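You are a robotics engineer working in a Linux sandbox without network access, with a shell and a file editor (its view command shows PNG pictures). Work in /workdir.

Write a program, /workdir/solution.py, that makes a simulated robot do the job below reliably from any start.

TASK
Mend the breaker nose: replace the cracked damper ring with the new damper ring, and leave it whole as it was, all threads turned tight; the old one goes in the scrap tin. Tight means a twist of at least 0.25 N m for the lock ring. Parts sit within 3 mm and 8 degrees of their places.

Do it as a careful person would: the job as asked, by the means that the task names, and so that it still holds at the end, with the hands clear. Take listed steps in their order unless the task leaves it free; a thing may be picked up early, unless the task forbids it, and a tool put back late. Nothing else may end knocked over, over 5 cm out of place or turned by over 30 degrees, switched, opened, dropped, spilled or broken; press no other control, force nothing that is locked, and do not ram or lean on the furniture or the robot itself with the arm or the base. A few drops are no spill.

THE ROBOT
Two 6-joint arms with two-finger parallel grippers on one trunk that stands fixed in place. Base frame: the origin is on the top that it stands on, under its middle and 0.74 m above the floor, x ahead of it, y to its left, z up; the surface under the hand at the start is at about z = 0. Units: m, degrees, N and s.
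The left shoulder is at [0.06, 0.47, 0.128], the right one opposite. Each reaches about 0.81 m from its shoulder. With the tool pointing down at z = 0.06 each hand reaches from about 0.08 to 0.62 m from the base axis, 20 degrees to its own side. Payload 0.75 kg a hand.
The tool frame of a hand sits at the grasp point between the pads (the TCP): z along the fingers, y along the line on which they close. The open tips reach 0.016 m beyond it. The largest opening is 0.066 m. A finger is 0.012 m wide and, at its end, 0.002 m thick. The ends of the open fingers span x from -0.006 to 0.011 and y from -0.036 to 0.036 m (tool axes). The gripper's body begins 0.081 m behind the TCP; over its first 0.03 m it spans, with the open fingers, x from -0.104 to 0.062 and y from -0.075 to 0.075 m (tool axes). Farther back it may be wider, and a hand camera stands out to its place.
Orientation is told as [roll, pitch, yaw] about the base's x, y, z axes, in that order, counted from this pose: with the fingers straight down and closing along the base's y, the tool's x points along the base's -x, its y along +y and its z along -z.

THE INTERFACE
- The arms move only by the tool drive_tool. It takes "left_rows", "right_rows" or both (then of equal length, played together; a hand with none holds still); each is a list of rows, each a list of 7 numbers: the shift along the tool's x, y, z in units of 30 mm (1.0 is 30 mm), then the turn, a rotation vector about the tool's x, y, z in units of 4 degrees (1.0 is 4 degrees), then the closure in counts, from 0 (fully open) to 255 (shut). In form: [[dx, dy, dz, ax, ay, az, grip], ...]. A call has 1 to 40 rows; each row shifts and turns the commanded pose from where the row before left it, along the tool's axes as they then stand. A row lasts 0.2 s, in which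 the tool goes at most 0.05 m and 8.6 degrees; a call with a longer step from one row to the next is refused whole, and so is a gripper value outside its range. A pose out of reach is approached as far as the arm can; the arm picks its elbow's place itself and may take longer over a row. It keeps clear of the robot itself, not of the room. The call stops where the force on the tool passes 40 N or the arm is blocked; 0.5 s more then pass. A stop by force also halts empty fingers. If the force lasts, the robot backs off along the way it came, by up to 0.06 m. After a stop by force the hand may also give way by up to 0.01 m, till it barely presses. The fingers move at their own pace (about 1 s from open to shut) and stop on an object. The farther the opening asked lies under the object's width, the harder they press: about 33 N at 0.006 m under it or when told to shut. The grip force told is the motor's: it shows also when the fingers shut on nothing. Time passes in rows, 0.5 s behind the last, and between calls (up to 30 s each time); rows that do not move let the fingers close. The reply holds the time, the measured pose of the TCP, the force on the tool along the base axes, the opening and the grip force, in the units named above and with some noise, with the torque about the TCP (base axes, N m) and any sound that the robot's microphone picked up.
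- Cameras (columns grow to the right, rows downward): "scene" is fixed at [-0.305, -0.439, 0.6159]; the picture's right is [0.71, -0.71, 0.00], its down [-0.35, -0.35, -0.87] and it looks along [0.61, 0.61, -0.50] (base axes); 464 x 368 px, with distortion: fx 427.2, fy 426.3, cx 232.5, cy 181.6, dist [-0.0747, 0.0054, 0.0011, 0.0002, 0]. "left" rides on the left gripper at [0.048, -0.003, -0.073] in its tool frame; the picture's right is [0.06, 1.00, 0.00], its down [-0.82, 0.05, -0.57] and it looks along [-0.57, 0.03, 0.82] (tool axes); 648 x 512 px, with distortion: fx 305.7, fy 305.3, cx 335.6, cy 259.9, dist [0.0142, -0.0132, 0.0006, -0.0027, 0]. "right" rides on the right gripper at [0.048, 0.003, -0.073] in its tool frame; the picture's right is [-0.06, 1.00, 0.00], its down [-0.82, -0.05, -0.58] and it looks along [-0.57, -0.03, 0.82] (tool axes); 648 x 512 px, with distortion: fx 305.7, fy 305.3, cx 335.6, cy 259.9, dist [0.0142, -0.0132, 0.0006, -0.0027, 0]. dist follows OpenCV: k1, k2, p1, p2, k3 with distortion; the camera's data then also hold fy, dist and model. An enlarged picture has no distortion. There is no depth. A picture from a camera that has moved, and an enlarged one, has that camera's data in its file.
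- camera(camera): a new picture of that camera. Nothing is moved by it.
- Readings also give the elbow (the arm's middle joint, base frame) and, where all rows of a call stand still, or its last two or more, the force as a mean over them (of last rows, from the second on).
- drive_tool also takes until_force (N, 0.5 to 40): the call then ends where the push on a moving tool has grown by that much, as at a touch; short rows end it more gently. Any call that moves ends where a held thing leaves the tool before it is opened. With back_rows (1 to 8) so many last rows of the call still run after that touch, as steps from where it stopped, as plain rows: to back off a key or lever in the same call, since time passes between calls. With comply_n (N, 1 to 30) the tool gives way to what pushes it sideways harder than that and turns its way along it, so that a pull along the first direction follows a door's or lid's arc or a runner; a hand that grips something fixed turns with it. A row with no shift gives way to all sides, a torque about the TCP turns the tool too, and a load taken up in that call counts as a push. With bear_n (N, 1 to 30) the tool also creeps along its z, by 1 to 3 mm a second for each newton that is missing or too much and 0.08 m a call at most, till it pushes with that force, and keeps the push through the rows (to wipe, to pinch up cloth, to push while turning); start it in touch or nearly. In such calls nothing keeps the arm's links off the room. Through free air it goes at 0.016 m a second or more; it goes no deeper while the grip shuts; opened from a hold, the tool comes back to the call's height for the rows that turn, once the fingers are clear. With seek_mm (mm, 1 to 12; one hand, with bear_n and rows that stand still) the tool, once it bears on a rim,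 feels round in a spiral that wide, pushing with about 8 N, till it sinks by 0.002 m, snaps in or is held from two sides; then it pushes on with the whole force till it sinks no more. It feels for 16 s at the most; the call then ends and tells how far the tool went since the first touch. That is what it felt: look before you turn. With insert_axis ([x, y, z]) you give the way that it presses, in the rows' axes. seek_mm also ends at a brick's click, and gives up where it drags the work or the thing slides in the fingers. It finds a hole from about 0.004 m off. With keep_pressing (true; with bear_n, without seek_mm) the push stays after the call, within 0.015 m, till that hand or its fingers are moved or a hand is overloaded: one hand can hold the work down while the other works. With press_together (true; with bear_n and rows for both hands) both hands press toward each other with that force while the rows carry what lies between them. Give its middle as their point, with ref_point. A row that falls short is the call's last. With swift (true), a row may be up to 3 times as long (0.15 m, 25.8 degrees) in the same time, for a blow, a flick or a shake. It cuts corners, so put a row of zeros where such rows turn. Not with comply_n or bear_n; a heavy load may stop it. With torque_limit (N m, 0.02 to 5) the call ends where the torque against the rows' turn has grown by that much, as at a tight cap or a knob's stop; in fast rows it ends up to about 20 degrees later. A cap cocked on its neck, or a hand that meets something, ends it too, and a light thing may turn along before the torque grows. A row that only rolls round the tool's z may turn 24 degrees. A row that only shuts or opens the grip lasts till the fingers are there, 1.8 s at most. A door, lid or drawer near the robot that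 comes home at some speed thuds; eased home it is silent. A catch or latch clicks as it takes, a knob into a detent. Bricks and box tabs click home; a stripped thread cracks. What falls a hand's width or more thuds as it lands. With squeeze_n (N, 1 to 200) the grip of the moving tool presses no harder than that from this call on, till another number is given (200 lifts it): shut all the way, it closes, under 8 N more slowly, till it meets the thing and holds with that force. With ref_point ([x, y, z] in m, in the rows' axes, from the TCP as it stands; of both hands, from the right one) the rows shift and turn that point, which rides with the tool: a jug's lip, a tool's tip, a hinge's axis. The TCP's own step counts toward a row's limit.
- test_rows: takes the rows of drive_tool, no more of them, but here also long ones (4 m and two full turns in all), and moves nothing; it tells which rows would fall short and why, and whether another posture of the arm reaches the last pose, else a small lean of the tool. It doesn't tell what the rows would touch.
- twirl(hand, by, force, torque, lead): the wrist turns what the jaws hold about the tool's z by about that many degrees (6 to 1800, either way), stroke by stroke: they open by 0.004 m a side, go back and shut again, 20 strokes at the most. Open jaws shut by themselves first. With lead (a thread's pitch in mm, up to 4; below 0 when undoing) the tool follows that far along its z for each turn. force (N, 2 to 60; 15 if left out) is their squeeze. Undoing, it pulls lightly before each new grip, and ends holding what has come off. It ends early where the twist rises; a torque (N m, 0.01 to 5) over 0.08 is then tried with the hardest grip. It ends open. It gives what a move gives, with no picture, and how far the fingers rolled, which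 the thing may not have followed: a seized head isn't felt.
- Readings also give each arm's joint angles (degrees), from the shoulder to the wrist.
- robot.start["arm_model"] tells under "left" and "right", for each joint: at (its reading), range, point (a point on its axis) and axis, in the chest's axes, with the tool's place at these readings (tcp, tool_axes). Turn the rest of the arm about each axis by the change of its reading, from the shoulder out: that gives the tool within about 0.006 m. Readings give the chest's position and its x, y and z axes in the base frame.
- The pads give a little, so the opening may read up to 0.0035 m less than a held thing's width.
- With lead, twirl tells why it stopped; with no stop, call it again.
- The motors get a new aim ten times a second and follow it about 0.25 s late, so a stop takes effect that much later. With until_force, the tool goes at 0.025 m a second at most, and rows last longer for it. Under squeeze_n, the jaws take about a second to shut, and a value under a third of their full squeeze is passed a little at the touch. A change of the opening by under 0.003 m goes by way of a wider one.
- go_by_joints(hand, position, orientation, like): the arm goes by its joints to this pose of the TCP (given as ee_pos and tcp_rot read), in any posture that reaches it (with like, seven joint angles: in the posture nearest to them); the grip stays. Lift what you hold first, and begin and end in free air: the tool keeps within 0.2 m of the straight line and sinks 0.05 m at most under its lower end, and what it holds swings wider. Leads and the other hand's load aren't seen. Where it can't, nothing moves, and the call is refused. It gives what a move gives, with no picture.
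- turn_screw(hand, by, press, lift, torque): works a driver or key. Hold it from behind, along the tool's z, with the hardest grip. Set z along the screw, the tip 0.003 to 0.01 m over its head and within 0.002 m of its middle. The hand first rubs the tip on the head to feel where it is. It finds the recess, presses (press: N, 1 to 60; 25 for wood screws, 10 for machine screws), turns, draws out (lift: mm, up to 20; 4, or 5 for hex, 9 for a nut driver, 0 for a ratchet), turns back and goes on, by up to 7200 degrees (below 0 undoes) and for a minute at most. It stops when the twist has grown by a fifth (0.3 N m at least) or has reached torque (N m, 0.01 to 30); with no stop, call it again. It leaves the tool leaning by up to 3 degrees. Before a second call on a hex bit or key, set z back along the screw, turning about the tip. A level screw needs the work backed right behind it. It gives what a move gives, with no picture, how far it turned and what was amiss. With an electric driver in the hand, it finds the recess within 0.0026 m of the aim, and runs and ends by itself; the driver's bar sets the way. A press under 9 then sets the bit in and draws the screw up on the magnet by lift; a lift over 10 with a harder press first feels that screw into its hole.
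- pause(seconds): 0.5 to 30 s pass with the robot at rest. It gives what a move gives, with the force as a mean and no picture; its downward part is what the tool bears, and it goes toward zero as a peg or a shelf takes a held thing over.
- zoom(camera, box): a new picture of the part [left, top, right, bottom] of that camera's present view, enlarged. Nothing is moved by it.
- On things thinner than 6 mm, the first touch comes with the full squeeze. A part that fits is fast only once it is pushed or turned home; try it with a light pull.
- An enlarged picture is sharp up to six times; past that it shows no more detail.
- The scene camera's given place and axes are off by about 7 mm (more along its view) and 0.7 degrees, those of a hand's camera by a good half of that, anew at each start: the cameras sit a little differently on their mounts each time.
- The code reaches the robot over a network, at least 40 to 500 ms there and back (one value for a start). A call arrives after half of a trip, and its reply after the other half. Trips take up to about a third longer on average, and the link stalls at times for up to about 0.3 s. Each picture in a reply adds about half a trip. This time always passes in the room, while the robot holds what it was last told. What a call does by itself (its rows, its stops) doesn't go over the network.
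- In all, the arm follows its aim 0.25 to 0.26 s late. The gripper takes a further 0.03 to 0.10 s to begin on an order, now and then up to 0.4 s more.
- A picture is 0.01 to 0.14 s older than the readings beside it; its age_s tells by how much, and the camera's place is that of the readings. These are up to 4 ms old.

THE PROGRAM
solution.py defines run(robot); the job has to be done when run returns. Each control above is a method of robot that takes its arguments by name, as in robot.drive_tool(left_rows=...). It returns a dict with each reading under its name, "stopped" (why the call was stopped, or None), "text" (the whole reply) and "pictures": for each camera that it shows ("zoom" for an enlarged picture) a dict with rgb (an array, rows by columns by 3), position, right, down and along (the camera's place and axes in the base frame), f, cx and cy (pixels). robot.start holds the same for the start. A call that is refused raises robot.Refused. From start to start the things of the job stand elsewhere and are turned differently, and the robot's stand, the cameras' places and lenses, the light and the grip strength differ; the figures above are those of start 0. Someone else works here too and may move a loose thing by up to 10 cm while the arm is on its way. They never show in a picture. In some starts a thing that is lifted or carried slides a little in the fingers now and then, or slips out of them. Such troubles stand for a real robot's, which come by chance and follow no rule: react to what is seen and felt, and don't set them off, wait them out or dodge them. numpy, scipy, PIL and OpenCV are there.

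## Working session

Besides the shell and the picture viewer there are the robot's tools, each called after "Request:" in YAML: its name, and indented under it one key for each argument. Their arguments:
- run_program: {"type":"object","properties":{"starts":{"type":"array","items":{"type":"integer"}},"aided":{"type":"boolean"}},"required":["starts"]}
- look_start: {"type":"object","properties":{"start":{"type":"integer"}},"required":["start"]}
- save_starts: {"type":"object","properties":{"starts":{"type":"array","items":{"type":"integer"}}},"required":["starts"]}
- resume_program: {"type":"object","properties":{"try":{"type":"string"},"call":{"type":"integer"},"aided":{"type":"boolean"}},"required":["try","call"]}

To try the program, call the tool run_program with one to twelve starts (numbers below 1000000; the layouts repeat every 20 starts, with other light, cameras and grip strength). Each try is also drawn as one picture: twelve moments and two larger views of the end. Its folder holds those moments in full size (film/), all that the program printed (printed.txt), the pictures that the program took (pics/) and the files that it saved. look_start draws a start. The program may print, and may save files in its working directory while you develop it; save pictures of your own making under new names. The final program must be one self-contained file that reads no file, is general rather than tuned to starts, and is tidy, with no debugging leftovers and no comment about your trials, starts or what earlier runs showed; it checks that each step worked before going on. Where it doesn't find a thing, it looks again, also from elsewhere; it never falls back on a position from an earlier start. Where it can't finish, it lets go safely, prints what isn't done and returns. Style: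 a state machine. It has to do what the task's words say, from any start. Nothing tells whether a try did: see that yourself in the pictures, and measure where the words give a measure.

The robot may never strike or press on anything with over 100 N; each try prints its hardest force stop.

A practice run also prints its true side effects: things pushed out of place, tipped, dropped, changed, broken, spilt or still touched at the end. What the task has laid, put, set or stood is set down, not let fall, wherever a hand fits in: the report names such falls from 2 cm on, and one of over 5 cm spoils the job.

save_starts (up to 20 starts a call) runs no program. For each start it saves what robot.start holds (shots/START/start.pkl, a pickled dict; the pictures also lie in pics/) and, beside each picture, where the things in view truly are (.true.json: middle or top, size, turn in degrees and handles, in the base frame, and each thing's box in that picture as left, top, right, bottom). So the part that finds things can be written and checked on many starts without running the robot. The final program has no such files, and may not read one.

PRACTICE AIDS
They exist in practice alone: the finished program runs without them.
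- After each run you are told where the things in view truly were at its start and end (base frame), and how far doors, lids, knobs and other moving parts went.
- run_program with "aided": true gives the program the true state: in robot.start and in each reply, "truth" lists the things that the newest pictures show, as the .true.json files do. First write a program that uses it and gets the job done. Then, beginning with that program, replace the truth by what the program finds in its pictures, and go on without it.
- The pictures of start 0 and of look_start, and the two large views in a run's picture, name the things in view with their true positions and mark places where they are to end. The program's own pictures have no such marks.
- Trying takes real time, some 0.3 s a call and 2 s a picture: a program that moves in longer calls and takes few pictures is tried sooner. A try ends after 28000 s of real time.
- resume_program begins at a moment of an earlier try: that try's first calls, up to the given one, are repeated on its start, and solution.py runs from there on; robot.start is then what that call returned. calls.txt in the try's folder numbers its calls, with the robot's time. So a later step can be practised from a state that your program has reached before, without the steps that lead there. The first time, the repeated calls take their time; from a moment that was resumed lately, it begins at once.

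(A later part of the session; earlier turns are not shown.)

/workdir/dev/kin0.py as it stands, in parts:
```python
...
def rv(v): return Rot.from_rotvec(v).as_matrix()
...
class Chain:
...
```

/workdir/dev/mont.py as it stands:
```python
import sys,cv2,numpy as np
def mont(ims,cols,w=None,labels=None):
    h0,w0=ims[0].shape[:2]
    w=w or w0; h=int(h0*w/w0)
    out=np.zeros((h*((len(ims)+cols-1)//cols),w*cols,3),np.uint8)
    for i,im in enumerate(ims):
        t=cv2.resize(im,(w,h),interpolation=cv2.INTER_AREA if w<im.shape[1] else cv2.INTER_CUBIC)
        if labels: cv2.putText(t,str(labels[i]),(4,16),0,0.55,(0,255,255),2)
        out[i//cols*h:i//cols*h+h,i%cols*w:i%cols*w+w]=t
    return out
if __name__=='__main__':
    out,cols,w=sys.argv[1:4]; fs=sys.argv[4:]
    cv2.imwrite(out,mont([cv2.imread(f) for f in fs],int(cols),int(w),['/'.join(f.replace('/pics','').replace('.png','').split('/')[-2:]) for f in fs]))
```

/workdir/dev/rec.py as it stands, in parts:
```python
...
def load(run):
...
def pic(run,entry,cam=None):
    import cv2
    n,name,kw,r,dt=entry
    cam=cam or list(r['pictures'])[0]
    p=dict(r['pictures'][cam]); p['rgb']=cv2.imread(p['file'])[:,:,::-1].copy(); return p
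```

View /workdir/v/a.png

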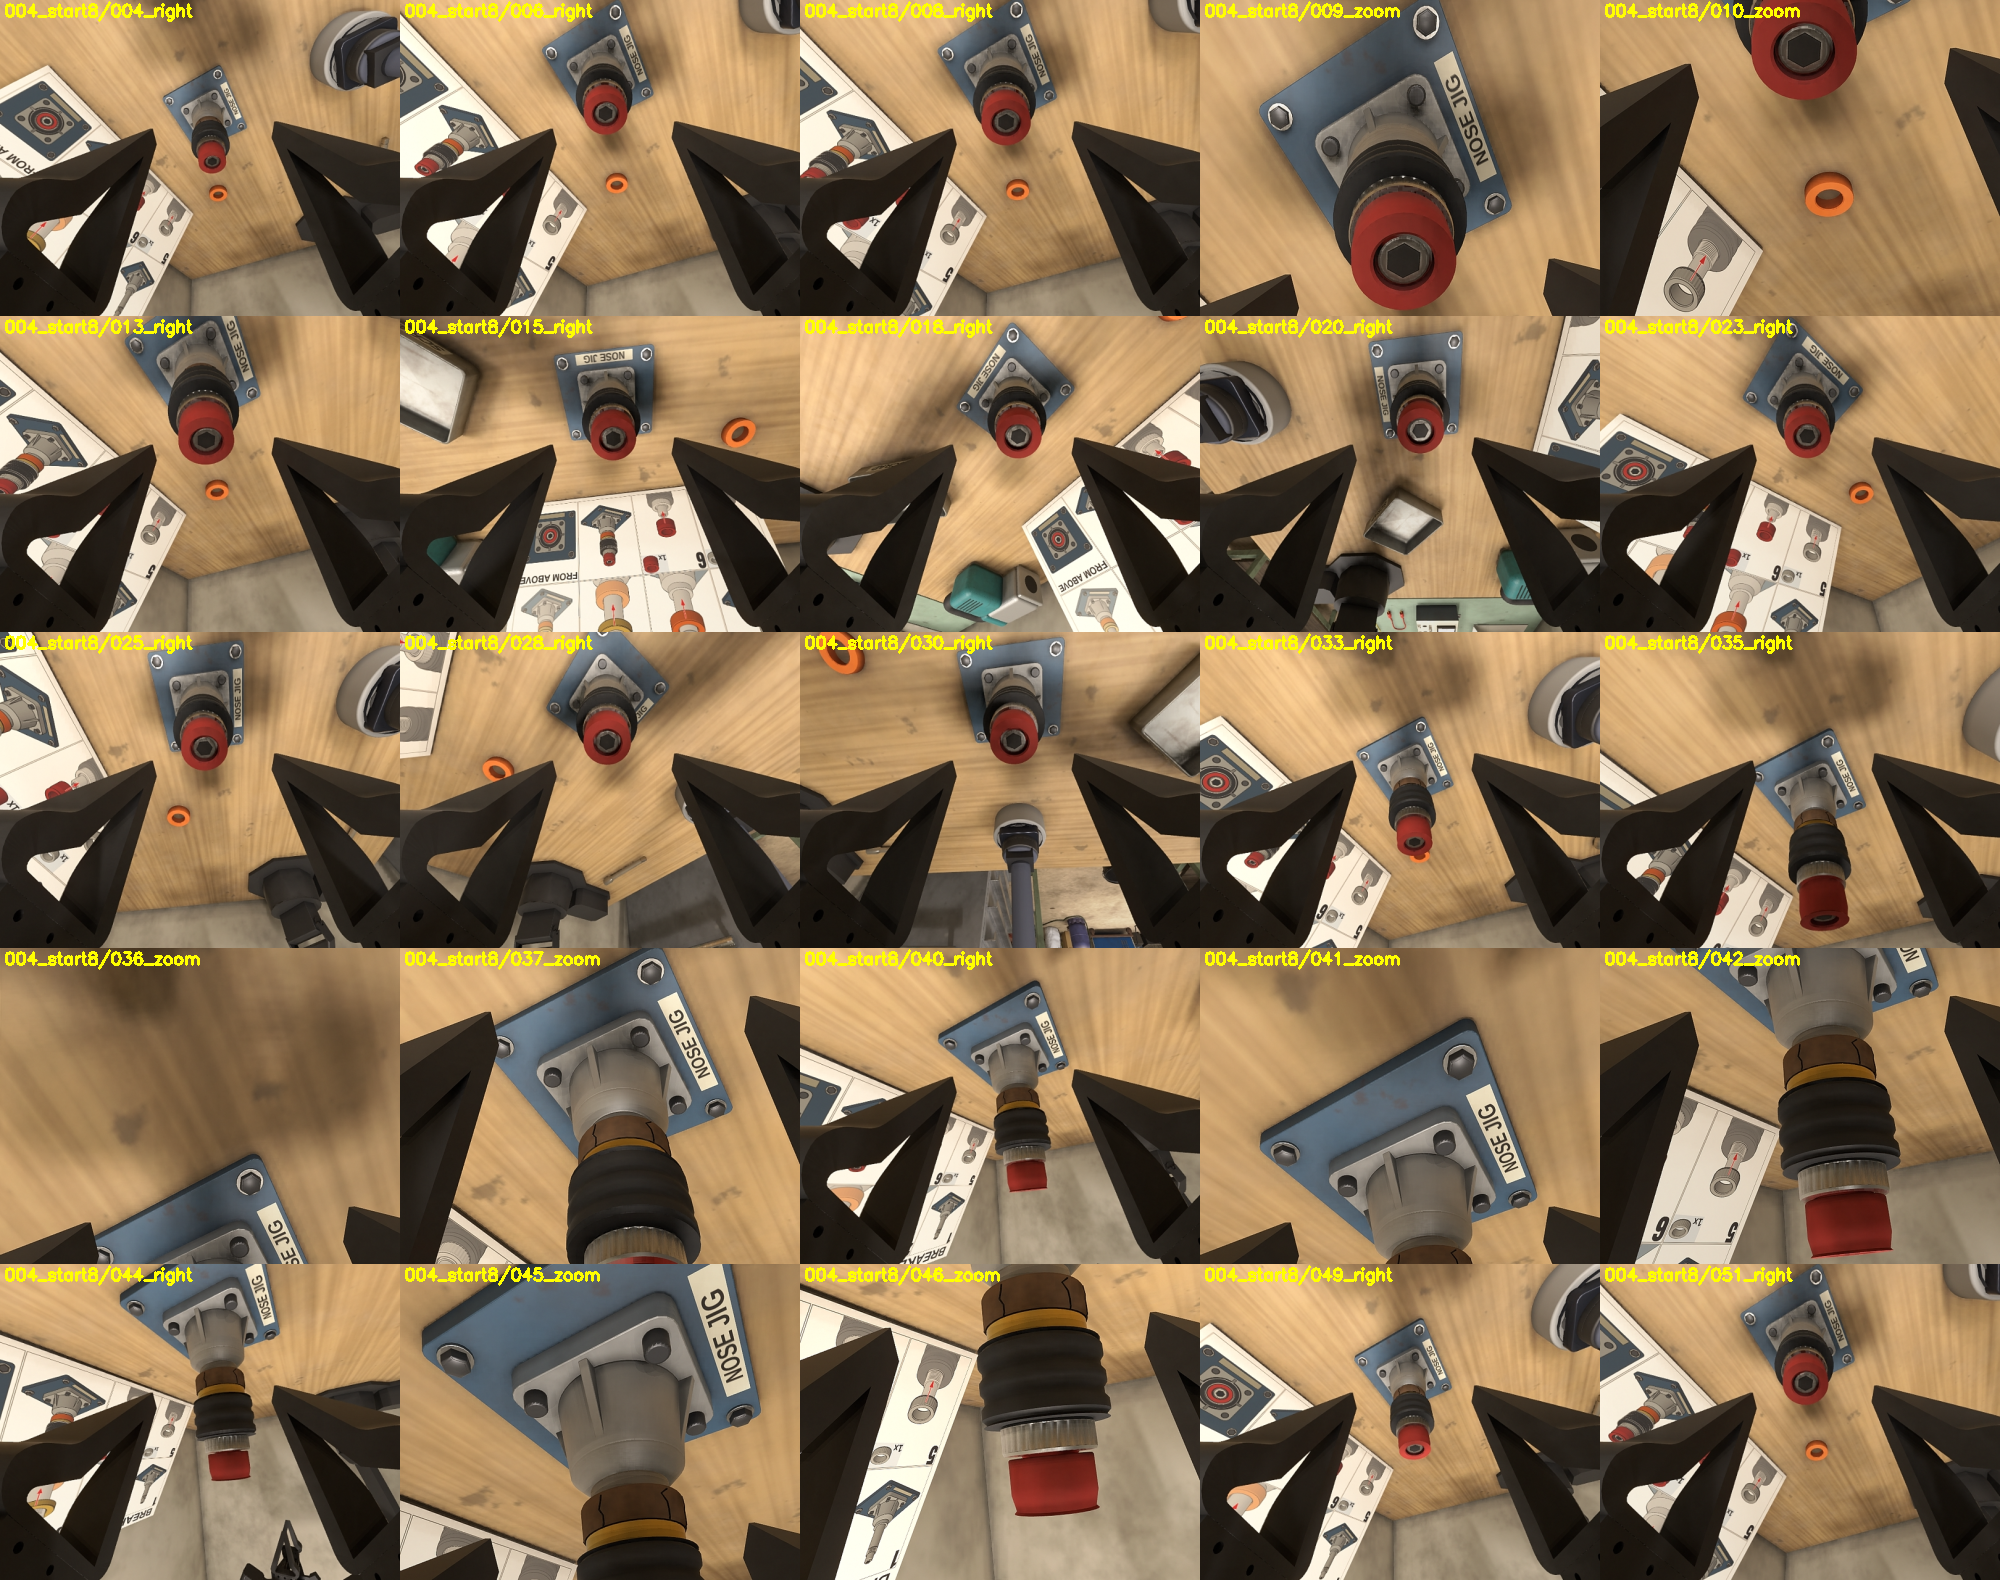

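```bash
cd /workdir; cat > dev/a1.py <<'E'
import sys; sys.path.insert(0,'/workdir/dev')
from rec import *; from kin0 import *
np.set_printoptions(precision=2,suppress=True,linewidth=200)
for k,rn in enumerate(sys.argv[1:]):
  run,L=load(rn)
  st=L[0][3]
  for side in ['right','left']:
    ch=Chain(st,side); cp=np.array(st[side+'_ee_pos']); cR=rpy(st[side+'_tcp_rot']);D=[];T=[]
    act=False
    for n,name,kw,r,dt in L:
        if name=='drive_tool': act=side+'_rows' in kw
        if act and name in('pause','drive_tool'):
            for row in kw.get(side+'_rows',[]):
                cp=cp+cR@np.array(row[:3])*0.03; cR=cR@rv(np.radians(row[3:6])*4)
            p=np.array(r[side+'_ee_pos']);R=rpy(r[side+'_tcp_rot']);q=np.radians(r[side+'_joint angles'])[J6]
            qi=ch.ik(p,R,q); qc=ch.ik(cp,cR,q); J=ch.fk(qi)[2]
            F=np.array(r.get(side+'_mean force',r[side+'_force']))
            w=-R[:,2]*0.2
            tau=np.r_[(J[:3,:3]+np.cross(J[3:,:3].T,w).T).T@F,J[3:,3:].T@r[side+'_wrist_torque']]
            D.append(np.degrees(qi-qc));T.append(tau)
            if k==0 and side=='right' and n>36: print(n,name[:5],r['t'],'err',(p-cp)*1e3,'dq',np.degrees(qi-qc),'tau',tau)
    D=np.array(D);T=np.array(T)
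    print(rn,side,'k',np.array([np.polyfit(D[:,j],T[:,j],1)[0] for j in range(6)]),'corr',np.array([np.corrcoef(D[:,j],T[:,j])[0,1] for j in range(6)]),'dq rng',np.percentile(D,3,axis=0),np.percentile(D,97,axis=0))
E
python3 dev/a1.py runs/004_start{8,0,14,6}; python3 dev/mont.py v/a.png 2 900 runs/004_start8/pics/0{09,42,45,46}_zoom.png
```

```text
40 drive 53.0 err [-0.8  -2.68  1.9 ] dq [ 0.16 -0.68  0.5  -0.39 -0.01  0.53] tau [ 0.   -1.59  1.9   0.03 -0.32  0.01]
42 drive 55.4 err [-0.9 -2.2  3. ] dq [ 0.17 -0.54  0.31 -0.4   0.23  0.19] tau [ 0.16 -1.54  1.56  0.01 -0.28 -0.01]
44 pause 57.4 err [-0.7 -2.   3.2] dq [ 0.16 -0.56  0.3  -0.4   0.16  0.18] tau [ 0.11 -1.74  1.57  0.01 -0.25  0.06]
45 pause 59.0 err [-0.6 -1.8  3.3] dq [ 0.15 -0.49  0.18 -0.4   0.21  0.18] tau [ 0.07 -1.71  1.27 -0.   -0.26  0.02]
46 pause 60.7 err [-0.5 -1.7  3.3] dq [ 0.15 -0.46  0.12 -0.4   0.24  0.17] tau [ 0.04 -1.52  1.12  0.05 -0.23  0.01]
47 pause 62.4 err [-0.5 -1.8  3. ] dq [ 0.14 -0.49  0.24 -0.4   0.16  0.17] tau [ 0.1  -1.61  0.87  0.02 -0.23 -0.03]
48 pause 64.1 err [-0.4 -1.7  3. ] dq [ 0.14 -0.46  0.18 -0.4   0.18  0.16] tau [ 0.14 -1.54  0.71  0.02 -0.2   0.02]
50 drive 65.8 err [-0.2 -1.9  2.5] dq [ 0.11 -0.51  0.35 -0.4   0.05  0.12] tau [ 0.07 -1.6   1.84  0.02 -0.3  -0.02]
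51 pause 68.0 err [-0.  -1.7  2.7] dq [ 0.09 -0.43  0.19 -0.4   0.14  0.11] tau [ 0.01 -1.72  1.47  0.02 -0.26  0.  ]
52 pause 70.2 err [ 0.1 -1.5  2.8] dq [ 0.09 -0.36  0.06 -0.4   0.2   0.11] tau [ 0.03 -1.59  1.11 -0.01 -0.22  0.01]
54 drive 72.0 err [-0.3 -1.8  2.7] dq [ 0.12 -0.48  0.27 -0.4   0.11  0.13] tau [ 0.14 -1.68  1.76 -0.02 -0.33  0.  ]
55 pause 74.2 err [-0.2 -1.6  2.9] dq [ 0.12 -0.41  0.12 -0.4   0.19  0.13] tau [ 0.03 -1.71  1.46  0.   -0.27  0.05]
56 pause 76.3 err [-0.1 -1.4  3. ] dq [ 0.12 -0.35 -0.01 -0.4   0.25  0.13] tau [ 0.13 -1.56  1.16  0.01 -0.22  0.01]
58 drive 78.1 err [ 0.4 -0.4  5.2] dq [ 0.1  -0.17 -0.73 -0.4   0.59  0.12] tau [-0.16 -1.8  -1.69  0.05  0.3  -0.  ]
59 pause 80.3 err [ 0.6 -0.3  4.3] dq [ 0.08 -0.06 -0.73 -0.4   0.59  0.1 ] tau [-0.   -1.64 -1.59  0.01  0.33  0.02]
60 pause 82.5 err [ 0.4 -0.5  3.6] dq [ 0.1  -0.06 -0.59 -0.4   0.55  0.12] tau [-0.03 -1.44 -1.31  0.04  0.26 -0.  ]
62 drive 84.3 err [ 0.5 -0.3  1.5] dq [ 0.1   0.01 -0.31 -0.4   0.3   0.13] tau [ 0.01 -0.91 -1.46  0.    0.19 -0.  ]
63 pause 86.4 err [ 0.4 -0.4  1.1] dq [ 0.1   0.06 -0.31 -0.4   0.35  0.13] tau [ 0.06 -0.96 -0.88 -0.02  0.16  0.04]
64 pause 88.6 err [ 0.4 -0.2  0.8] dq [ 0.11  0.1  -0.32 -0.4   0.32  0.14] tau [ 0.04 -0.88 -0.69  0.03  0.15 -0.01]
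66 drive 90.4 err [ 0.3 -0.2  1.9] dq [ 0.12  0.04 -0.43 -0.4   0.39  0.14] tau [-0.02 -1.59  1.77  0.   -0.29 -0.01]
67 pause 92.7 err [0.3 0.1 2.1] dq [ 0.13  0.13 -0.61 -0.4   0.49  0.15] tau [-0.15 -1.58  1.49  0.   -0.25 -0.03]
68 pause 94.9 err [0.3 0.3 2.2] dq [ 0.14  0.08 -0.56 -0.4   0.38  0.16] tau [-0.06 -1.48  1.17  0.03 -0.23 -0.03]
70 drive 96.6 err [ 0.87  1.6  -1.9 ] dq [ 0.13  0.89 -1.09 -0.4   0.71  0.16] tau [ 0.04  0.13 -1.06 -0.03  0.08 -0.03]
71 pause 98.8 err [ 0.77  1.5  -2.  ] dq [ 0.14  0.85 -1.01 -0.4   0.66  0.16] tau [-0.07  0.22 -0.63  0.03  0.06 -0.01]
72 pause 101.0 err [ 0.67  1.4  -2.2 ] dq [ 0.15  0.81 -0.91 -0.4   0.6   0.17] tau [-0.1   0.29 -0.43  0.04  0.07 -0.02]
74 drive 102.8 err [ 1.13  2.61 -8.2 ] dq [ 0.15  1.62 -1.08 -0.4   0.66  0.17] tau [-0.23  1.95 -1.41  0.01  0.31 -0.02]
75 pause 105.0 err [ 1.03  2.41 -8.2 ] dq [ 0.15  1.56 -0.98 -0.4   0.62  0.18] tau [-0.02  1.91 -1.2  -0.    0.26  0.02]
76 pause 107.2 err [ 0.93  2.31 -8.2 ] dq [ 0.16  1.53 -0.92 -0.4   0.6   0.18] tau [-0.04  1.91 -0.91  0.05  0.29 -0.02]
78 drive 109.1 err [-0.4 -0.8  0.5] dq [ 0.17 -0.04 -0.04 -0.4   0.27  0.09] tau [ 0.03 -0.99  1.66  0.06 -0.16 -0.04]
79 pause 111.2 err [-0.4 -0.6  0.7] dq [ 0.18 -0.07 -0.01 -0.4   0.19  0.1 ] tau [-0.13 -1.31  1.05  0.01 -0.15 -0.01]
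80 pause 113.4 err [-0.4 -0.4  0.8] dq [ 0.19 -0.02 -0.12 -0.4   0.24  0.11] tau [-0.13 -1.22  0.85  0.01 -0.11 -0.01]
82 drive 115.2 err [ 0.7  -0.67  0.9 ] dq [ 0.06  0.02 -0.21 -0.4   0.29 -0.02] tau [-0.26 -0.8   0.38  0.01 -0.11 -0.02]
83 pause 117.4 err [ 0.6  -0.57  0.9 ] dq [ 0.07  0.04 -0.24 -0.4   0.3  -0.01] tau [-0.34 -0.71  0.3   0.01 -0.13 -0.02]
84 pause 119.6 err [ 0.4  -0.47  0.8 ] dq [ 0.1   0.04 -0.22 -0.4   0.28  0.02] tau [-0.2  -0.82  0.24  0.02 -0.13 -0.04]
86 drive 121.3 err [ 1.11 -0.83  0.6 ] dq [ 0.01  0.01 -0.13 -0.4   0.23 -0.07] tau [-0.31 -0.69  0.24 -0.03 -0.09 -0.05]
87 pause 123.5 err [ 1.01 -0.73  0.5 ] dq [ 0.02  0.12 -0.29 -0.4   0.38 -0.06] tau [-0.23 -0.83  0.1   0.   -0.06  0.  ]
88 pause 125.7 err [ 0.91 -0.63  0.4 ] dq [ 0.04  0.13 -0.29 -0.4   0.37 -0.04] tau [-0.28 -0.61  0.17 -0.02 -0.05 -0.02]
90 drive 127.5 err [-0.9  0.   0.2] dq [ 0.26  0.11 -0.22 -0.4   0.31  0.28] tau [ 0.46 -0.63 -0.63  0.01  0.15  0.04]
91 pause 129.7 err [-0.8 -0.1 -0.1] dq [ 0.24  0.08 -0.12 -0.4   0.24  0.27] tau [ 0.27 -0.55 -0.62 -0.04  0.15  0.02]
92 pause 131.9 err [-0.6  0.  -0.2] dq [ 0.23  0.22 -0.32 -0.4   0.41  0.25] tau [ 0.23 -0.6  -0.52 -0.02  0.1   0.01]
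94 drive 133.7 err [-1.11  0.03 -0.3 ] dq [ 0.28  0.17 -0.22 -0.4   0.35  0.31] tau [ 0.14 -0.68  0.51  0.   -0.09  0.03]
95 pause 135.8 err [-0.91  0.13 -0.3 ] dq [ 0.27  0.21 -0.29 -0.4   0.38  0.29] tau [ 0.31 -0.66  0.47  0.   -0.09  0.03]
96 pause 138.0 err [-0.71  0.13 -0.3 ] dq [ 0.25  0.23 -0.33 -0.4   0.39  0.37] tau [ 0.28 -0.69  0.34  0.01 -0.05  0.02]
98 drive 139.8 err [ 1.5 -0.9 -0.5] dq [-0.04  0.18 -0.2  -0.4   0.32 -0.12] tau [-0.48 -0.46 -0.74  0.02  0.07 -0.05]
99 pause 142.0 err [ 1.3 -0.9 -0.7] dq [-0.02  0.16 -0.12 -0.4   0.27 -0.09] tau [-0.39 -0.47 -0.52  0.01  0.06 -0.04]
100 pause 144.1 err [ 1.2 -0.9 -0.9] dq [-0.01  0.14 -0.06 -0.4   0.22 -0.08] tau [-0.28 -0.43 -0.4  -0.    0.06 -0.08]
102 drive 146.1 err [ 2.36  4.76 -7.  ] dq [ 0.13  1.59 -0.76 -0.4   0.07  0.06] tau [-0.64  2.93 -1.24 -0.04 -0.35 -0.03]
103 drive 148.8 err [ 1.6  0.9 -1.2] dq [-0.22  0.33 -0.03  0.21 -0.19 -0.86] tau [ 0.27  2.34 -1.37 -0.07 -0.27  0.02]
runs/004_start8 right k [ 1.12  2.02  1.77 -0.02  0.57  0.02] corr [ 0.47  0.91  0.61 -0.15  0.53  0.25] dq rng [-0.04 -0.61 -1.02 -0.48 -0.19 -0.34] [ 0.27  1.59  0.4  -0.21  0.66  0.39]
runs/004_start8 left k [ 0.95  2.09  2.11 -0.07  0.83  0.12] corr [ 0.51  0.94  0.73 -0.26  0.71  0.5 ] dq rng [-0.05 -0.78 -0.95 -0.44 -0.25 -0.09] [ 0.23  1.79  0.7  -0.1   0.67  0.34]
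runs/004_start0 right k [1.02 2.01 0.15 0.15 0.43 0.02] corr [0.57 0.91 0.14 0.3  0.54 0.12] dq rng [-0.07 -1.1  -1.13 -0.24 -0.82 -0.2 ] [ 0.18  2.01  1.14 -0.04  0.64  0.35]
runs/004_start0 left k [ 1.72  2.15  2.43 -0.03  0.62  0.04] corr [ 0.72  0.93  0.58 -0.21  0.44  0.39] dq rng [-0.09 -0.7  -0.42 -0.3  -0.32 -0.15] [ 0.21  1.47  0.64 -0.13  0.36  0.49]
runs/004_start14 right k [1.59 2.34 0.52 0.08 0.32 0.  ] corr [0.64 0.91 0.34 0.3  0.38 0.  ] dq rng [-0.01 -0.5  -1.36 -0.7  -0.41 -0.33] [ 0.29  2.26  0.61 -0.31  0.63  0.41]
runs/004_start14 left k [ 0.84  2.2   3.38 -0.    1.15  0.03] corr [ 0.51  0.93  0.86 -0.    0.78  0.25] dq rng [-0.1  -0.99 -0.33 -0.47 -0.47 -0.34] [ 0.26  0.78  1.01 -0.19  0.24  0.55]
runs/004_start6 right k [1.12 2.13 1.85 0.01 0.48 0.03] corr [0.53 0.94 0.69 0.04 0.48 0.17] dq rng [-0.16 -0.68 -0.57 -0.49 -0.56  0.01] [ 0.27  1.71  0.96 -0.19  0.27  0.49]
runs/004_start6 left k [ 0.69  1.86  0.13 -0.09  0.25  0.05] corr [ 0.38  0.84  0.1  -0.25  0.27  0.28] dq rng [-0.17 -0.56 -1.72 -0.29 -0.12 -0.4 ] [ 0.17  2.4  -0.05  0.03  0.96  0.23]
```

View /workdir/v/a.png

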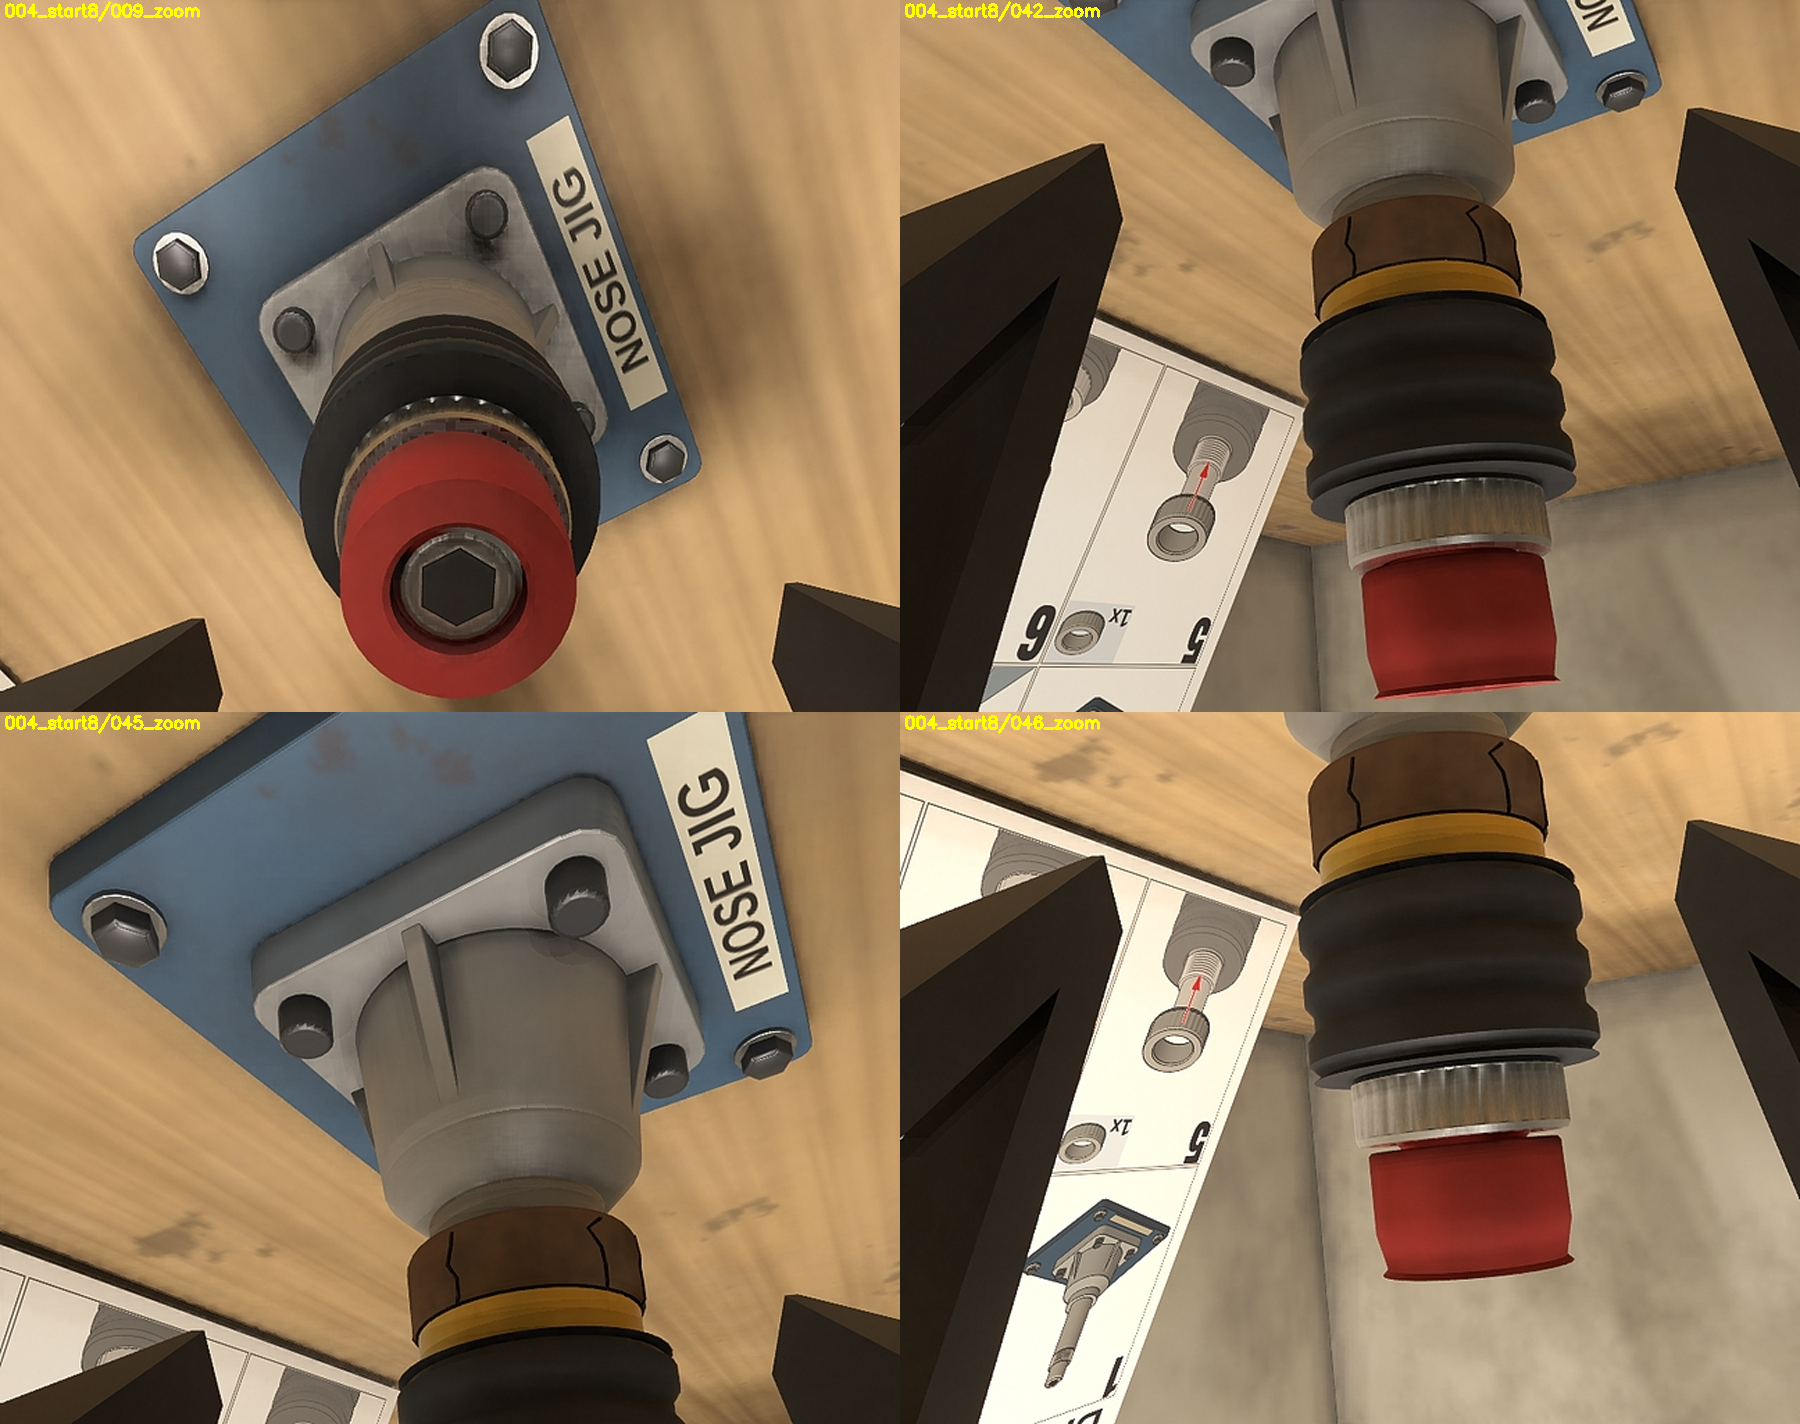

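```bash
cd /workdir; cat > dev/a2.py <<'E'
import sys; sys.path.insert(0,'/workdir/dev')
from rec import *; from kin0 import *
import cv2
from scipy.optimize import least_squares
np.set_printoptions(precision=2,suppress=True,linewidth=200)
run,L=load('runs/004_start8')
P={e[3]['pictures'][c]['file'].split('/')[-1][:3]:pic(run,e) for e in L[1:] for c in e[3]['pictures']}
k=648/900
# bolt b, label x0,x1,y, flange bolt fb, 
def model(d):
    bx,by,lx0,lx1,ly,fb,fz,bz=d
    return dict(bNR=(-bx,-by,.009),bFR=(bx,-by,.009),bNL=(-bx,by,.009),l0R=(lx0,-ly,.008),l1R=(lx1,-ly,.008),l0L=(lx0,ly,.008),l1L=(lx1,ly,.008),fNR=(-fb,-fb,fz),fFR=(fb,-fb,fz),fNL=(-fb,fb,fz),hex=(0,0,bz),cap=(0,0,.155))
obs={'009':dict(bNR=(510,52),bFR=(181,263),bNL=(664,458),l0R=(570,116),l1R=(526,141),l0L=(667,393),l1L=(631,410),fNR=(487,217),fFR=(292,331),hex=(459,587),cap=(459,600)),
'045':{a:(b[0],b[1]-711) for a,b in dict(bFR=(124,927),bNL=(765,1052),l1R=(647,740),l0L=(789,992),l1L=(734,1011),fNR=(580,912),fFR=(306,1036),fNL=(667,1081)).items()},
'042':{a:(b[0]-900,b[1]) for a,b in dict(bNL=(1621,90),l0L=(1634,42),l1L=(1589,56),fFR=(1233,68),fNL=(1535,109),cap=(1468,691)).items()}}
def res(x):
    M=model(x[:8]);o=[]
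    for i,(n,ob) in enumerate(obs.items()):
        p=P[n];R=rv(x[8+6*i:11+6*i])@np.array([p['right'],p['down'],p['along']]).T;t=p['position']-[.235,-.01,0]+x[11+6*i:14+6*i]
        for a,uv in ob.items():
            c=R.T@(np.array(M[a])-t);o+=list(c[:2]/c[2]*p['f']+[p['cx'],p['cy']]-np.array(uv)*k)
    return np.r_[o,x[8:]*5]
r=least_squares(res,np.r_[.05,.05,-.055,-.04,.035,.027,.025,.152,np.zeros(18)],x_scale=1e-3)
print(r.x[:8]*1e3,np.abs(r.fun).max()); print((r.x[8:].reshape(-1,6)*[57.3,57.3,57.3,1e3,1e3,1e3]))
out=[]
for i,n,z in((0,'009',.008),(1,'045',.008),(0,'009',.017),(1,'045',.017)):
    p=P[n];x=r.x;R=rv(x[8+6*i:11+6*i])@np.array([p['right'],p['down'],p['along']]).T;t=p['position']-[.235,-.01,0]+x[11+6*i:14+6*i]
    g=np.mgrid[-350:350,-350:350]*0.0002;X=np.stack([g[1],g[0],0*g[0]+z],-1);c=(X-t)@R;uv=(c[...,:2]/c[...,2:]*p['f']+[p['cx'],p['cy']]).astype('f4')
    im=cv2.remap(p['rgb'][:,:,::-1].copy(),uv[...,0],uv[...,1],cv2.INTER_CUBIC);im[::50,::3]=(0,255,0);im[::3,::50]=(0,255,0);out.append(im)
cv2.imwrite('v/a.png',np.vstack([np.hstack(out[:2]),np.hstack(out[2:])]))
print({a:b for a,b in P['009'].items() if a!='rgb'});print({a:b for a,b in P['008'].items() if a!='rgb'})
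E
python3 dev/a2.py
```

```text
[ 46.09  51.84 -53.46 -42.27  34.96  27.    23.16 150.66] 1.2211263696007109
[[ 2.01  2.14 -2.55 -0.59 -7.49  7.17]
 [ 2.49  3.   -3.57 -0.62 -9.21  2.03]
 [ 2.26  2.99 -3.16  0.05 -8.6   4.5 ]]
{'position': array([ 0.21, -0.05,  0.26]), 'right': array([-0.91,  0.42, -0.01]), 'down': array([0.34, 0.75, 0.57]), 'along': array([ 0.24,  0.52, -0.82]), 'f': 650.8, 'cx': 333.6, 'cy': 555.4, 'age_s': 0.047, 'file': 'runs/004_start8/pics/009_zoom.png'}
{'position': array([ 0.21, -0.05,  0.26]), 'right': array([-0.91,  0.42, -0.01]), 'down': array([0.34, 0.75, 0.57]), 'along': array([ 0.24,  0.52, -0.82]), 'f': 305.7, 'cx': 335.6, 'cy': 259.9, 'fy': 305.3, 'dist': array([ 0.01, -0.01,  0.  , -0.  ,  0.  ]), 'model': 'radial', 'age_s': 0.045, 'file': 'runs/004_start8/pics/008_right.png'}
```

View /workdir/v/a.png

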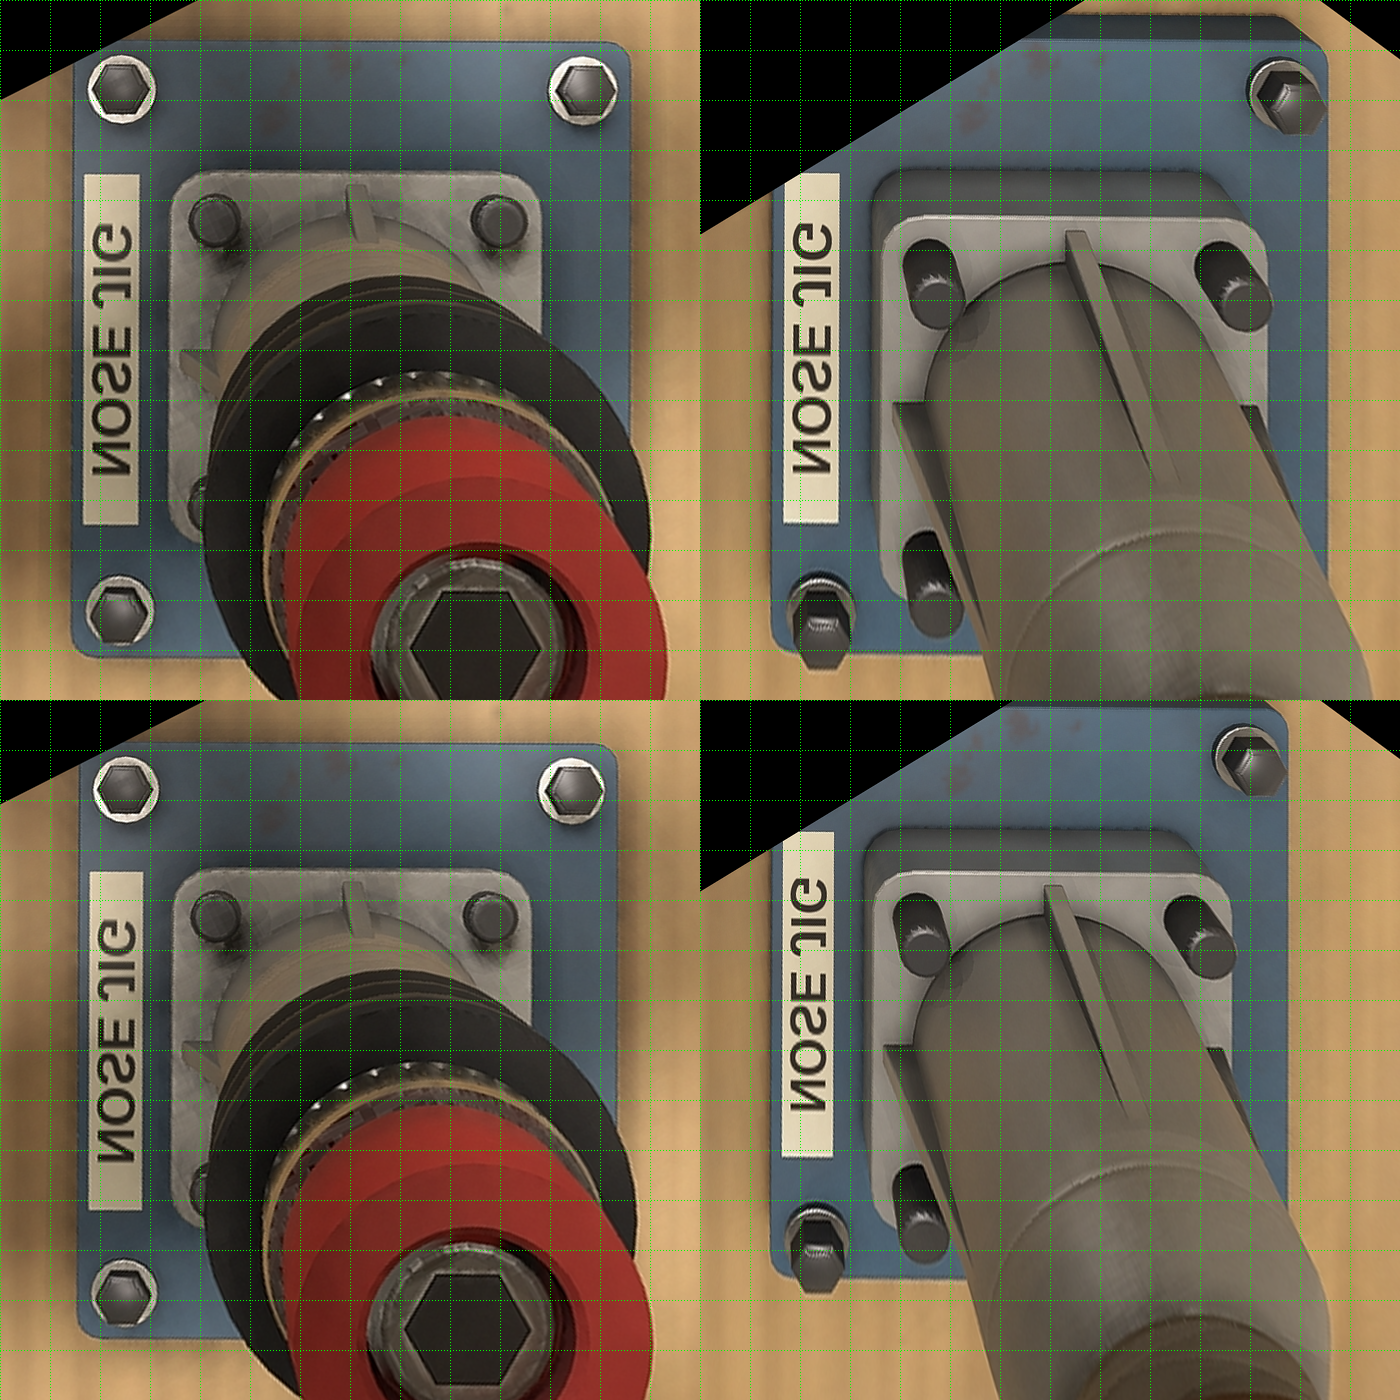

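```bash
cd /workdir; cat > dev/vis0.py <<'E'
import numpy as np, cv2
from kin0 import rv,lg,Rot
def T4(R,t):
    T=np.eye(4);T[:3,:3]=R;T[:3,3]=t;return T
class View:
    def __init__(s,p):
        s.rgb=p['rgb'];s.img=cv2.GaussianBlur(p['rgb'].astype('f4'),(0,0),0.8)
        s.f=np.array([p['f'],p.get('fy',p['f'])]);s.c=np.array([p['cx'],p['cy']]);s.dist=p.get('dist',np.zeros(5))
        s.T=T4(Rot.from_matrix(np.array([p['right'],p['down'],p['along']]).T).as_matrix(),p['position'])
    def px(s,P,T):
        c=(P-T[:3,3])@T[:3,:3];z=np.maximum(c[...,2],1e-3);x=c[...,0]/z;y=c[...,1]/z
        k1,k2,p1,p2,k3=s.dist;r=np.minimum(x*x+y*y,3);g=1+r*(k1+r*(k2+r*k3))
        return np.stack([x*g+2*p1*x*y+p2*(r+2*x*x),y*g+p1*(r+2*y*y)+2*p2*x*y],-1)*s.f+s.c
def line(a,b,n):
    a=np.array(a,float);b=np.array(b,float);t=np.linspace(0,1,n)[:,None];return a+(b-a)*t,np.tile((b-a)/np.linalg.norm(b-a),(n,1))
def poly(xy,z,trim,step):
    o=[]
    for a,b in zip(xy,np.roll(xy,-1,0)):
        a=np.r_[a,z];b=np.r_[b,z];u=(b-a)/np.linalg.norm(b-a);o.append((a+u*trim,b-u*trim))
    o=[line(a,b,n) for (a,b),n in zip(o,step)]
    return np.vstack([a for a,b in o]),np.vstack([b for a,b in o])
def rect(x0,x1,y,z,trim,ns): return poly(np.array([(x0,-y),(x1,-y),(x1,y),(x0,y)]),z,trim,ns*2)
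def circ(r,z,n,x=0,y=0):
    a=np.arange(n)*2*np.pi/n;return np.c_[x+r*np.cos(a),y+r*np.sin(a),0*a+z],np.c_[-np.sin(a),np.cos(a),0*a]
def hidden(P,eye,cyls):
    h=np.zeros(len(P),bool);d=eye-P
    for r,z0,z1 in cyls:
        t0=np.clip((z0-P[:,2])/d[:,2],0,1);t1=np.clip((z1-P[:,2])/d[:,2],0,1)
        t=np.clip(-(P[:,:2]*d[:,:2]).sum(1)/(d[:,:2]**2).sum(1),t0,t1)
        h|=(z1>P[:,2]+5e-4)&(np.linalg.norm(P[:,:2]+t[:,None]*d[:,:2],axis=1)<r)
    return h
def search(v,T,P,D,W,reach):
    uv=v.px(P,T);t=v.px(P+D*1e-4,T)-uv;t/=np.linalg.norm(t,axis=1)[:,None]+1e-12;n=np.c_[-t[:,1],t[:,0]]
    s=np.arange(-reach-2,reach+2.01,0.5)
    prof=0
    for k in(-1.2,0,1.2):
        m=((uv+k*t)[:,None]+s[None,:,None]*n[:,None]).astype('f4');prof=prof+cv2.remap(v.img,m[...,0],m[...,1],cv2.INTER_CUBIC,borderMode=cv2.BORDER_REPLICATE)/3
    g=prof[:,2:]-prof[:,:-2];s=s[1:-1];mag=np.linalg.norm(g,axis=2)
    lp=np.log(prof+10);gl=lp[:,2:]-lp[:,:-2]
    sg=np.einsum('nkc,nc->nk',gl,W);has=np.abs(W).sum(1)>0
    resp=np.where(has[:,None],np.sqrt(np.maximum(sg,0)*100*mag),mag)
    peak=(mag[:,1:-1]>=mag[:,:-2])&(mag[:,1:-1]>mag[:,2:])
    sc=resp[:,1:-1]*peak*np.exp(-0.5*(s[1:-1]/reach)**2);k=sc.argmax(1)+1;i=np.arange(len(P))
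    a,b,c=mag[i,k-1],mag[i,k],mag[i,k+1];off=s[k]+0.25*(a-c)/np.minimum(a-2*b+c,-1e-6)
    h,w=v.img.shape[:2];tg=uv+np.clip(off,-reach-2,reach+2)[:,None]*n
    ok=(sc.max(1)>2.5)&(tg[:,0]>3)&(tg[:,1]>3)&(tg[:,0]<w-4)&(tg[:,1]<h-4)
    return tg,n,ok*np.minimum(1,sc.max(1)/12)
def bump(T,x,piv):
    R=rv(x[3:6]);return T4(R@T[:3,:3],piv+R@(T[:3,3]-piv)+x[:3])
def fit(v,T,P,D,W,cyls,reaches=(14,10,6,4,2.5,2)):
    piv=np.array([0,0,.1]);T0=T;x=np.zeros(6);pr=np.r_[[1/.02]*3,[1/.08]*3]
    for reach in reaches:
        vis=~hidden(P,T[:3,3],cyls)&(T[2,3]>P[:,2]+.02)
        tg,n,w=search(v,T,P,D,W,reach);w=w*vis
        f=lambda x:((v.px(P,bump(T0,x,piv))-tg)*n).sum(1)
        for it in range(4):
            r=f(x);J=np.array([(f(x+e*1e-6)-r)/1e-6 for e in np.eye(6)]).T
            sg=reach/(2+it);ww=w/(1+(r/sg)**2)**2/sg**2
            x=x-np.linalg.solve(J.T@(J*ww[:,None])/10+np.diag(pr**2),J.T@(r*ww)/10+pr**2*x)
        T=bump(T0,x,piv)
    return T,tg,n,w,f(x)
def shift(v,T,P,D,W,cyls,span):
    vis=~hidden(P,T[:3,3],cyls)&(P[:,2]<.02);P,D,W=P[vis],D[vis],W[vis]
    k=max(1,int(round(v.f[0]/150)));b=cv2.GaussianBlur(np.log(v.img[...,0]+10)-np.log(v.img[...,2]+10),(0,0),k*.8)
    gy,gx=np.gradient(b);best=(-1,);sp=int(span*v.f[0]/k);d=np.mgrid[-sp:sp+1,-sp:sp+1].reshape(2,-1).T*k;h,w=b.shape
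    gx[[0,-1]]=0;gx[:,[0,-1]]=0;gy[[0,-1]]=0;gy[:,[0,-1]]=0
    for a in np.radians([-6,-3,0,3,6]):
        Ta=bump(T,[0,0,0,0,0,a],np.zeros(3));uv=v.px(P,Ta);t=v.px(P+D*1e-4,Ta)-uv;t/=np.linalg.norm(t,axis=1)[:,None];n=np.c_[-t[:,1],t[:,0]]*np.sign(W[:,:1])
        m=np.round(uv).astype(int)[None,::2]+d[:,None];X=np.clip(m[...,0],0,w-1);Y=np.clip(m[...,1],0,h-1)
        sc=np.clip((gx[Y,X]*n[::2,0]+gy[Y,X]*n[::2,1])*k,-.2,.2).mean(1);i=sc.argmax()
        if sc[i]>best[0]:best=(sc[i],Ta,d[i])
    _,Ta,d=best;c=np.array([0,0,.008]);u0=v.px(c,Ta);J=np.array([(v.px(c+e*1e-4,Ta)-u0)/1e-4 for e in np.eye(3)[:2]]).T;m=np.r_[np.linalg.solve(J,d),0]
    e=Ta[:3,3];a=(c+m-e)/np.linalg.norm(c+m-e);b=(c-e)/np.linalg.norm(c-e)
    return bump(Ta,np.r_[-m*.35,np.cross(a,b)*.65],e)
E
cat > dev/a3.py <<'E'
import sys; sys.path.insert(0,'/workdir/dev')
from rec import *; from kin0 import *; from vis0 import *; from mont import mont
import pickle
np.set_printoptions(precision=2,suppress=True,linewidth=200)
dims=dict(px=56,py=62,pz=8,lx0=-53.5,lx1=-42.3,ly=35,lz=8.2,bx=46,by=52,br=6.8,bz=9,fx=36,fz=16.5,hr=5.5,hz=151,cr=17,cz=155,sr=26,sz=121,du=0,dv=0,zu=0,zv=0)
names=list(dims)
def model(d):
    d=dict(zip(names,np.array(d)*1e-3));g=type('o',(),d);B=(-1,0,1)
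    parts=[(rect(-g.px,g.px,g.py,g.pz,.006,[30,30]),(1,0,-1)),(rect(g.lx0,g.lx1,g.ly,g.lz,.0015,[5,24]),(-1,-.5,.5)),(rect(-g.fx,g.fx,g.fx,g.fz,.009,[14,14]),B)]
    parts+=[(circ(g.br,g.bz,16,a*g.bx,b*g.by),B) for a in(-1,1) for b in(-1,1)]
    a=np.arange(6)*np.pi/3;parts+=[(poly(g.hr*np.c_[np.cos(a),np.sin(a)],g.hz,.001,[6]*6),(1,1,1)),(circ(g.cr,g.cz,60),(-1,1,0)),(circ(g.sr,g.sz,60),(1,1,1))]
    return np.vstack([p[0][0] for p in parts]),np.vstack([p[0][1] for p in parts]),np.vstack([np.tile(p[1],(len(p[0][0]),1)) for p in parts]).astype(float),np.concatenate([[i]*len(p[0][0]) for i,p in enumerate(parts)])
cyls=[(.030,.017,.058),(.023,.058,.089),(.0272,.089,.121),(.020,.121,.133),(.018,.133,.151)]
d=np.array(list(dims.values()),float)
S=[]
for rn in ['runs/004_start%d'%i for i in(8,0,14,6)]:
    run,L=load(rn);nose=np.array([t for t in L[0][3]['truth'] if t['name']=='dust cap'][0]['centre']);nose[2]=0
    for e in L[1:]:
        if 'right_ee_pos' in e[3]: last=e[3]
        if e[3]['pictures']:
            v=View(pic(run,e));T=v.T.copy();T[:3,3]-=nose;P,D,W,ID=model(d)
            T1=shift(v,T,P,D,W,cyls,.2);T1=fit(v,T1,P[ID<9],D[ID<9],W[ID<9],cyls)[0]
            S.append(dict(run=rn,e=e,T0=T,T=T1,side=e[2]['camera'],zoom=e[1]=='zoom',r=last,nose=nose))
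for outer in range(3):
    H=np.zeros((len(d),)*2);g=np.zeros(len(d));ims=[]
    for s in S:
        v=View(pic(s['run'],s['e']));c0=v.c.copy();sl=slice(-2,None) if s['zoom'] else slice(-4,-2);v.c=c0+d[sl]
        P,D,W,ID=model(d);out=np.cross(D,[0,0,1]);far=((s['T'][:3,3]-P)*out).sum(1)<0
        keep=far|(ID==1)|(ID==7)|(ID==0)
        s['T'],tg,n,w,r=fit(v,s['T'],P[keep],D[keep],W[keep],cyls,(3,2));s['q']=(np.sum(w*(abs(r)<.7))/max(w.sum(),1),w.sum())
        def f(x,dd):
            v.c=c0+dd[sl];return ((v.px(model(dd)[0][keep],bump(s['T'],x,np.zeros(3)))-tg)*n).sum(1)
        if s['q'][0]>.6 and (s['e'][0]%102<45):
            ww=w/(1+(r/.5)**2)**2;Jx=np.array([(f(e*1e-6,d)-r)/1e-6 for e in np.eye(6)]).T;Jd=np.array([(f(np.zeros(6),d+e*1e-3)-r)/1e-3 for e in np.eye(len(d))]).T
            Jd=Jd-Jx@np.linalg.solve(Jx.T@(Jx*ww[:,None]),Jx.T@(Jd*ww[:,None]));H+=Jd.T@(Jd*ww[:,None]);g+=Jd.T@(r*ww)
        if outer==2 and s['run'][-1]=='8' and len(ims)<20:
            im=v.rgb[:,:,::-1].copy()
            for u,k,rr in zip(v.px(P[keep],s['T']),w,r):
                if k>0: cv2.circle(im,tuple(np.round(u).astype(int)),1,(0,255,0) if abs(rr)<.7 else (255,0,255),-1)
            ims.append(im[:400,130:530])
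    pr=np.array([1e5 if n in('cz','pz') else 1 for n in names]);d=d-np.linalg.solve(H+np.diag(pr),g)
    print({a:round(float(b),2) for a,b in zip(names,d)});print(np.percentile([s['q'][0] for s in S],[0,5,25,50,75]))
cv2.imwrite('v/a.png',mont(ims[:20],5));pickle.dump(S,open('dev/S.pkl','wb'))
E
time python3 dev/a3.py
```

```text
Traceback (most recent call last):
  File "/workdir/dev/a3.py", line 35, in <module>
    Jd=Jd-Jx@np.linalg.solve(Jx.T@(Jx*ww[:,None]),Jx.T@(Jd*ww[:,None]));H+=Jd.T@(Jd*ww[:,None]);g+=Jd.T@(r*ww)
             ~~~~~~~~~~~~~~~^^^^^^^^^^^^^^^^^^^^^^^^^^^^^^^^^^^^^^^^^^^
numpy.linalg.LinAlgError: Singular matrix

real	0m42.475s
user	0m40.697s
sys	0m1.781s
```

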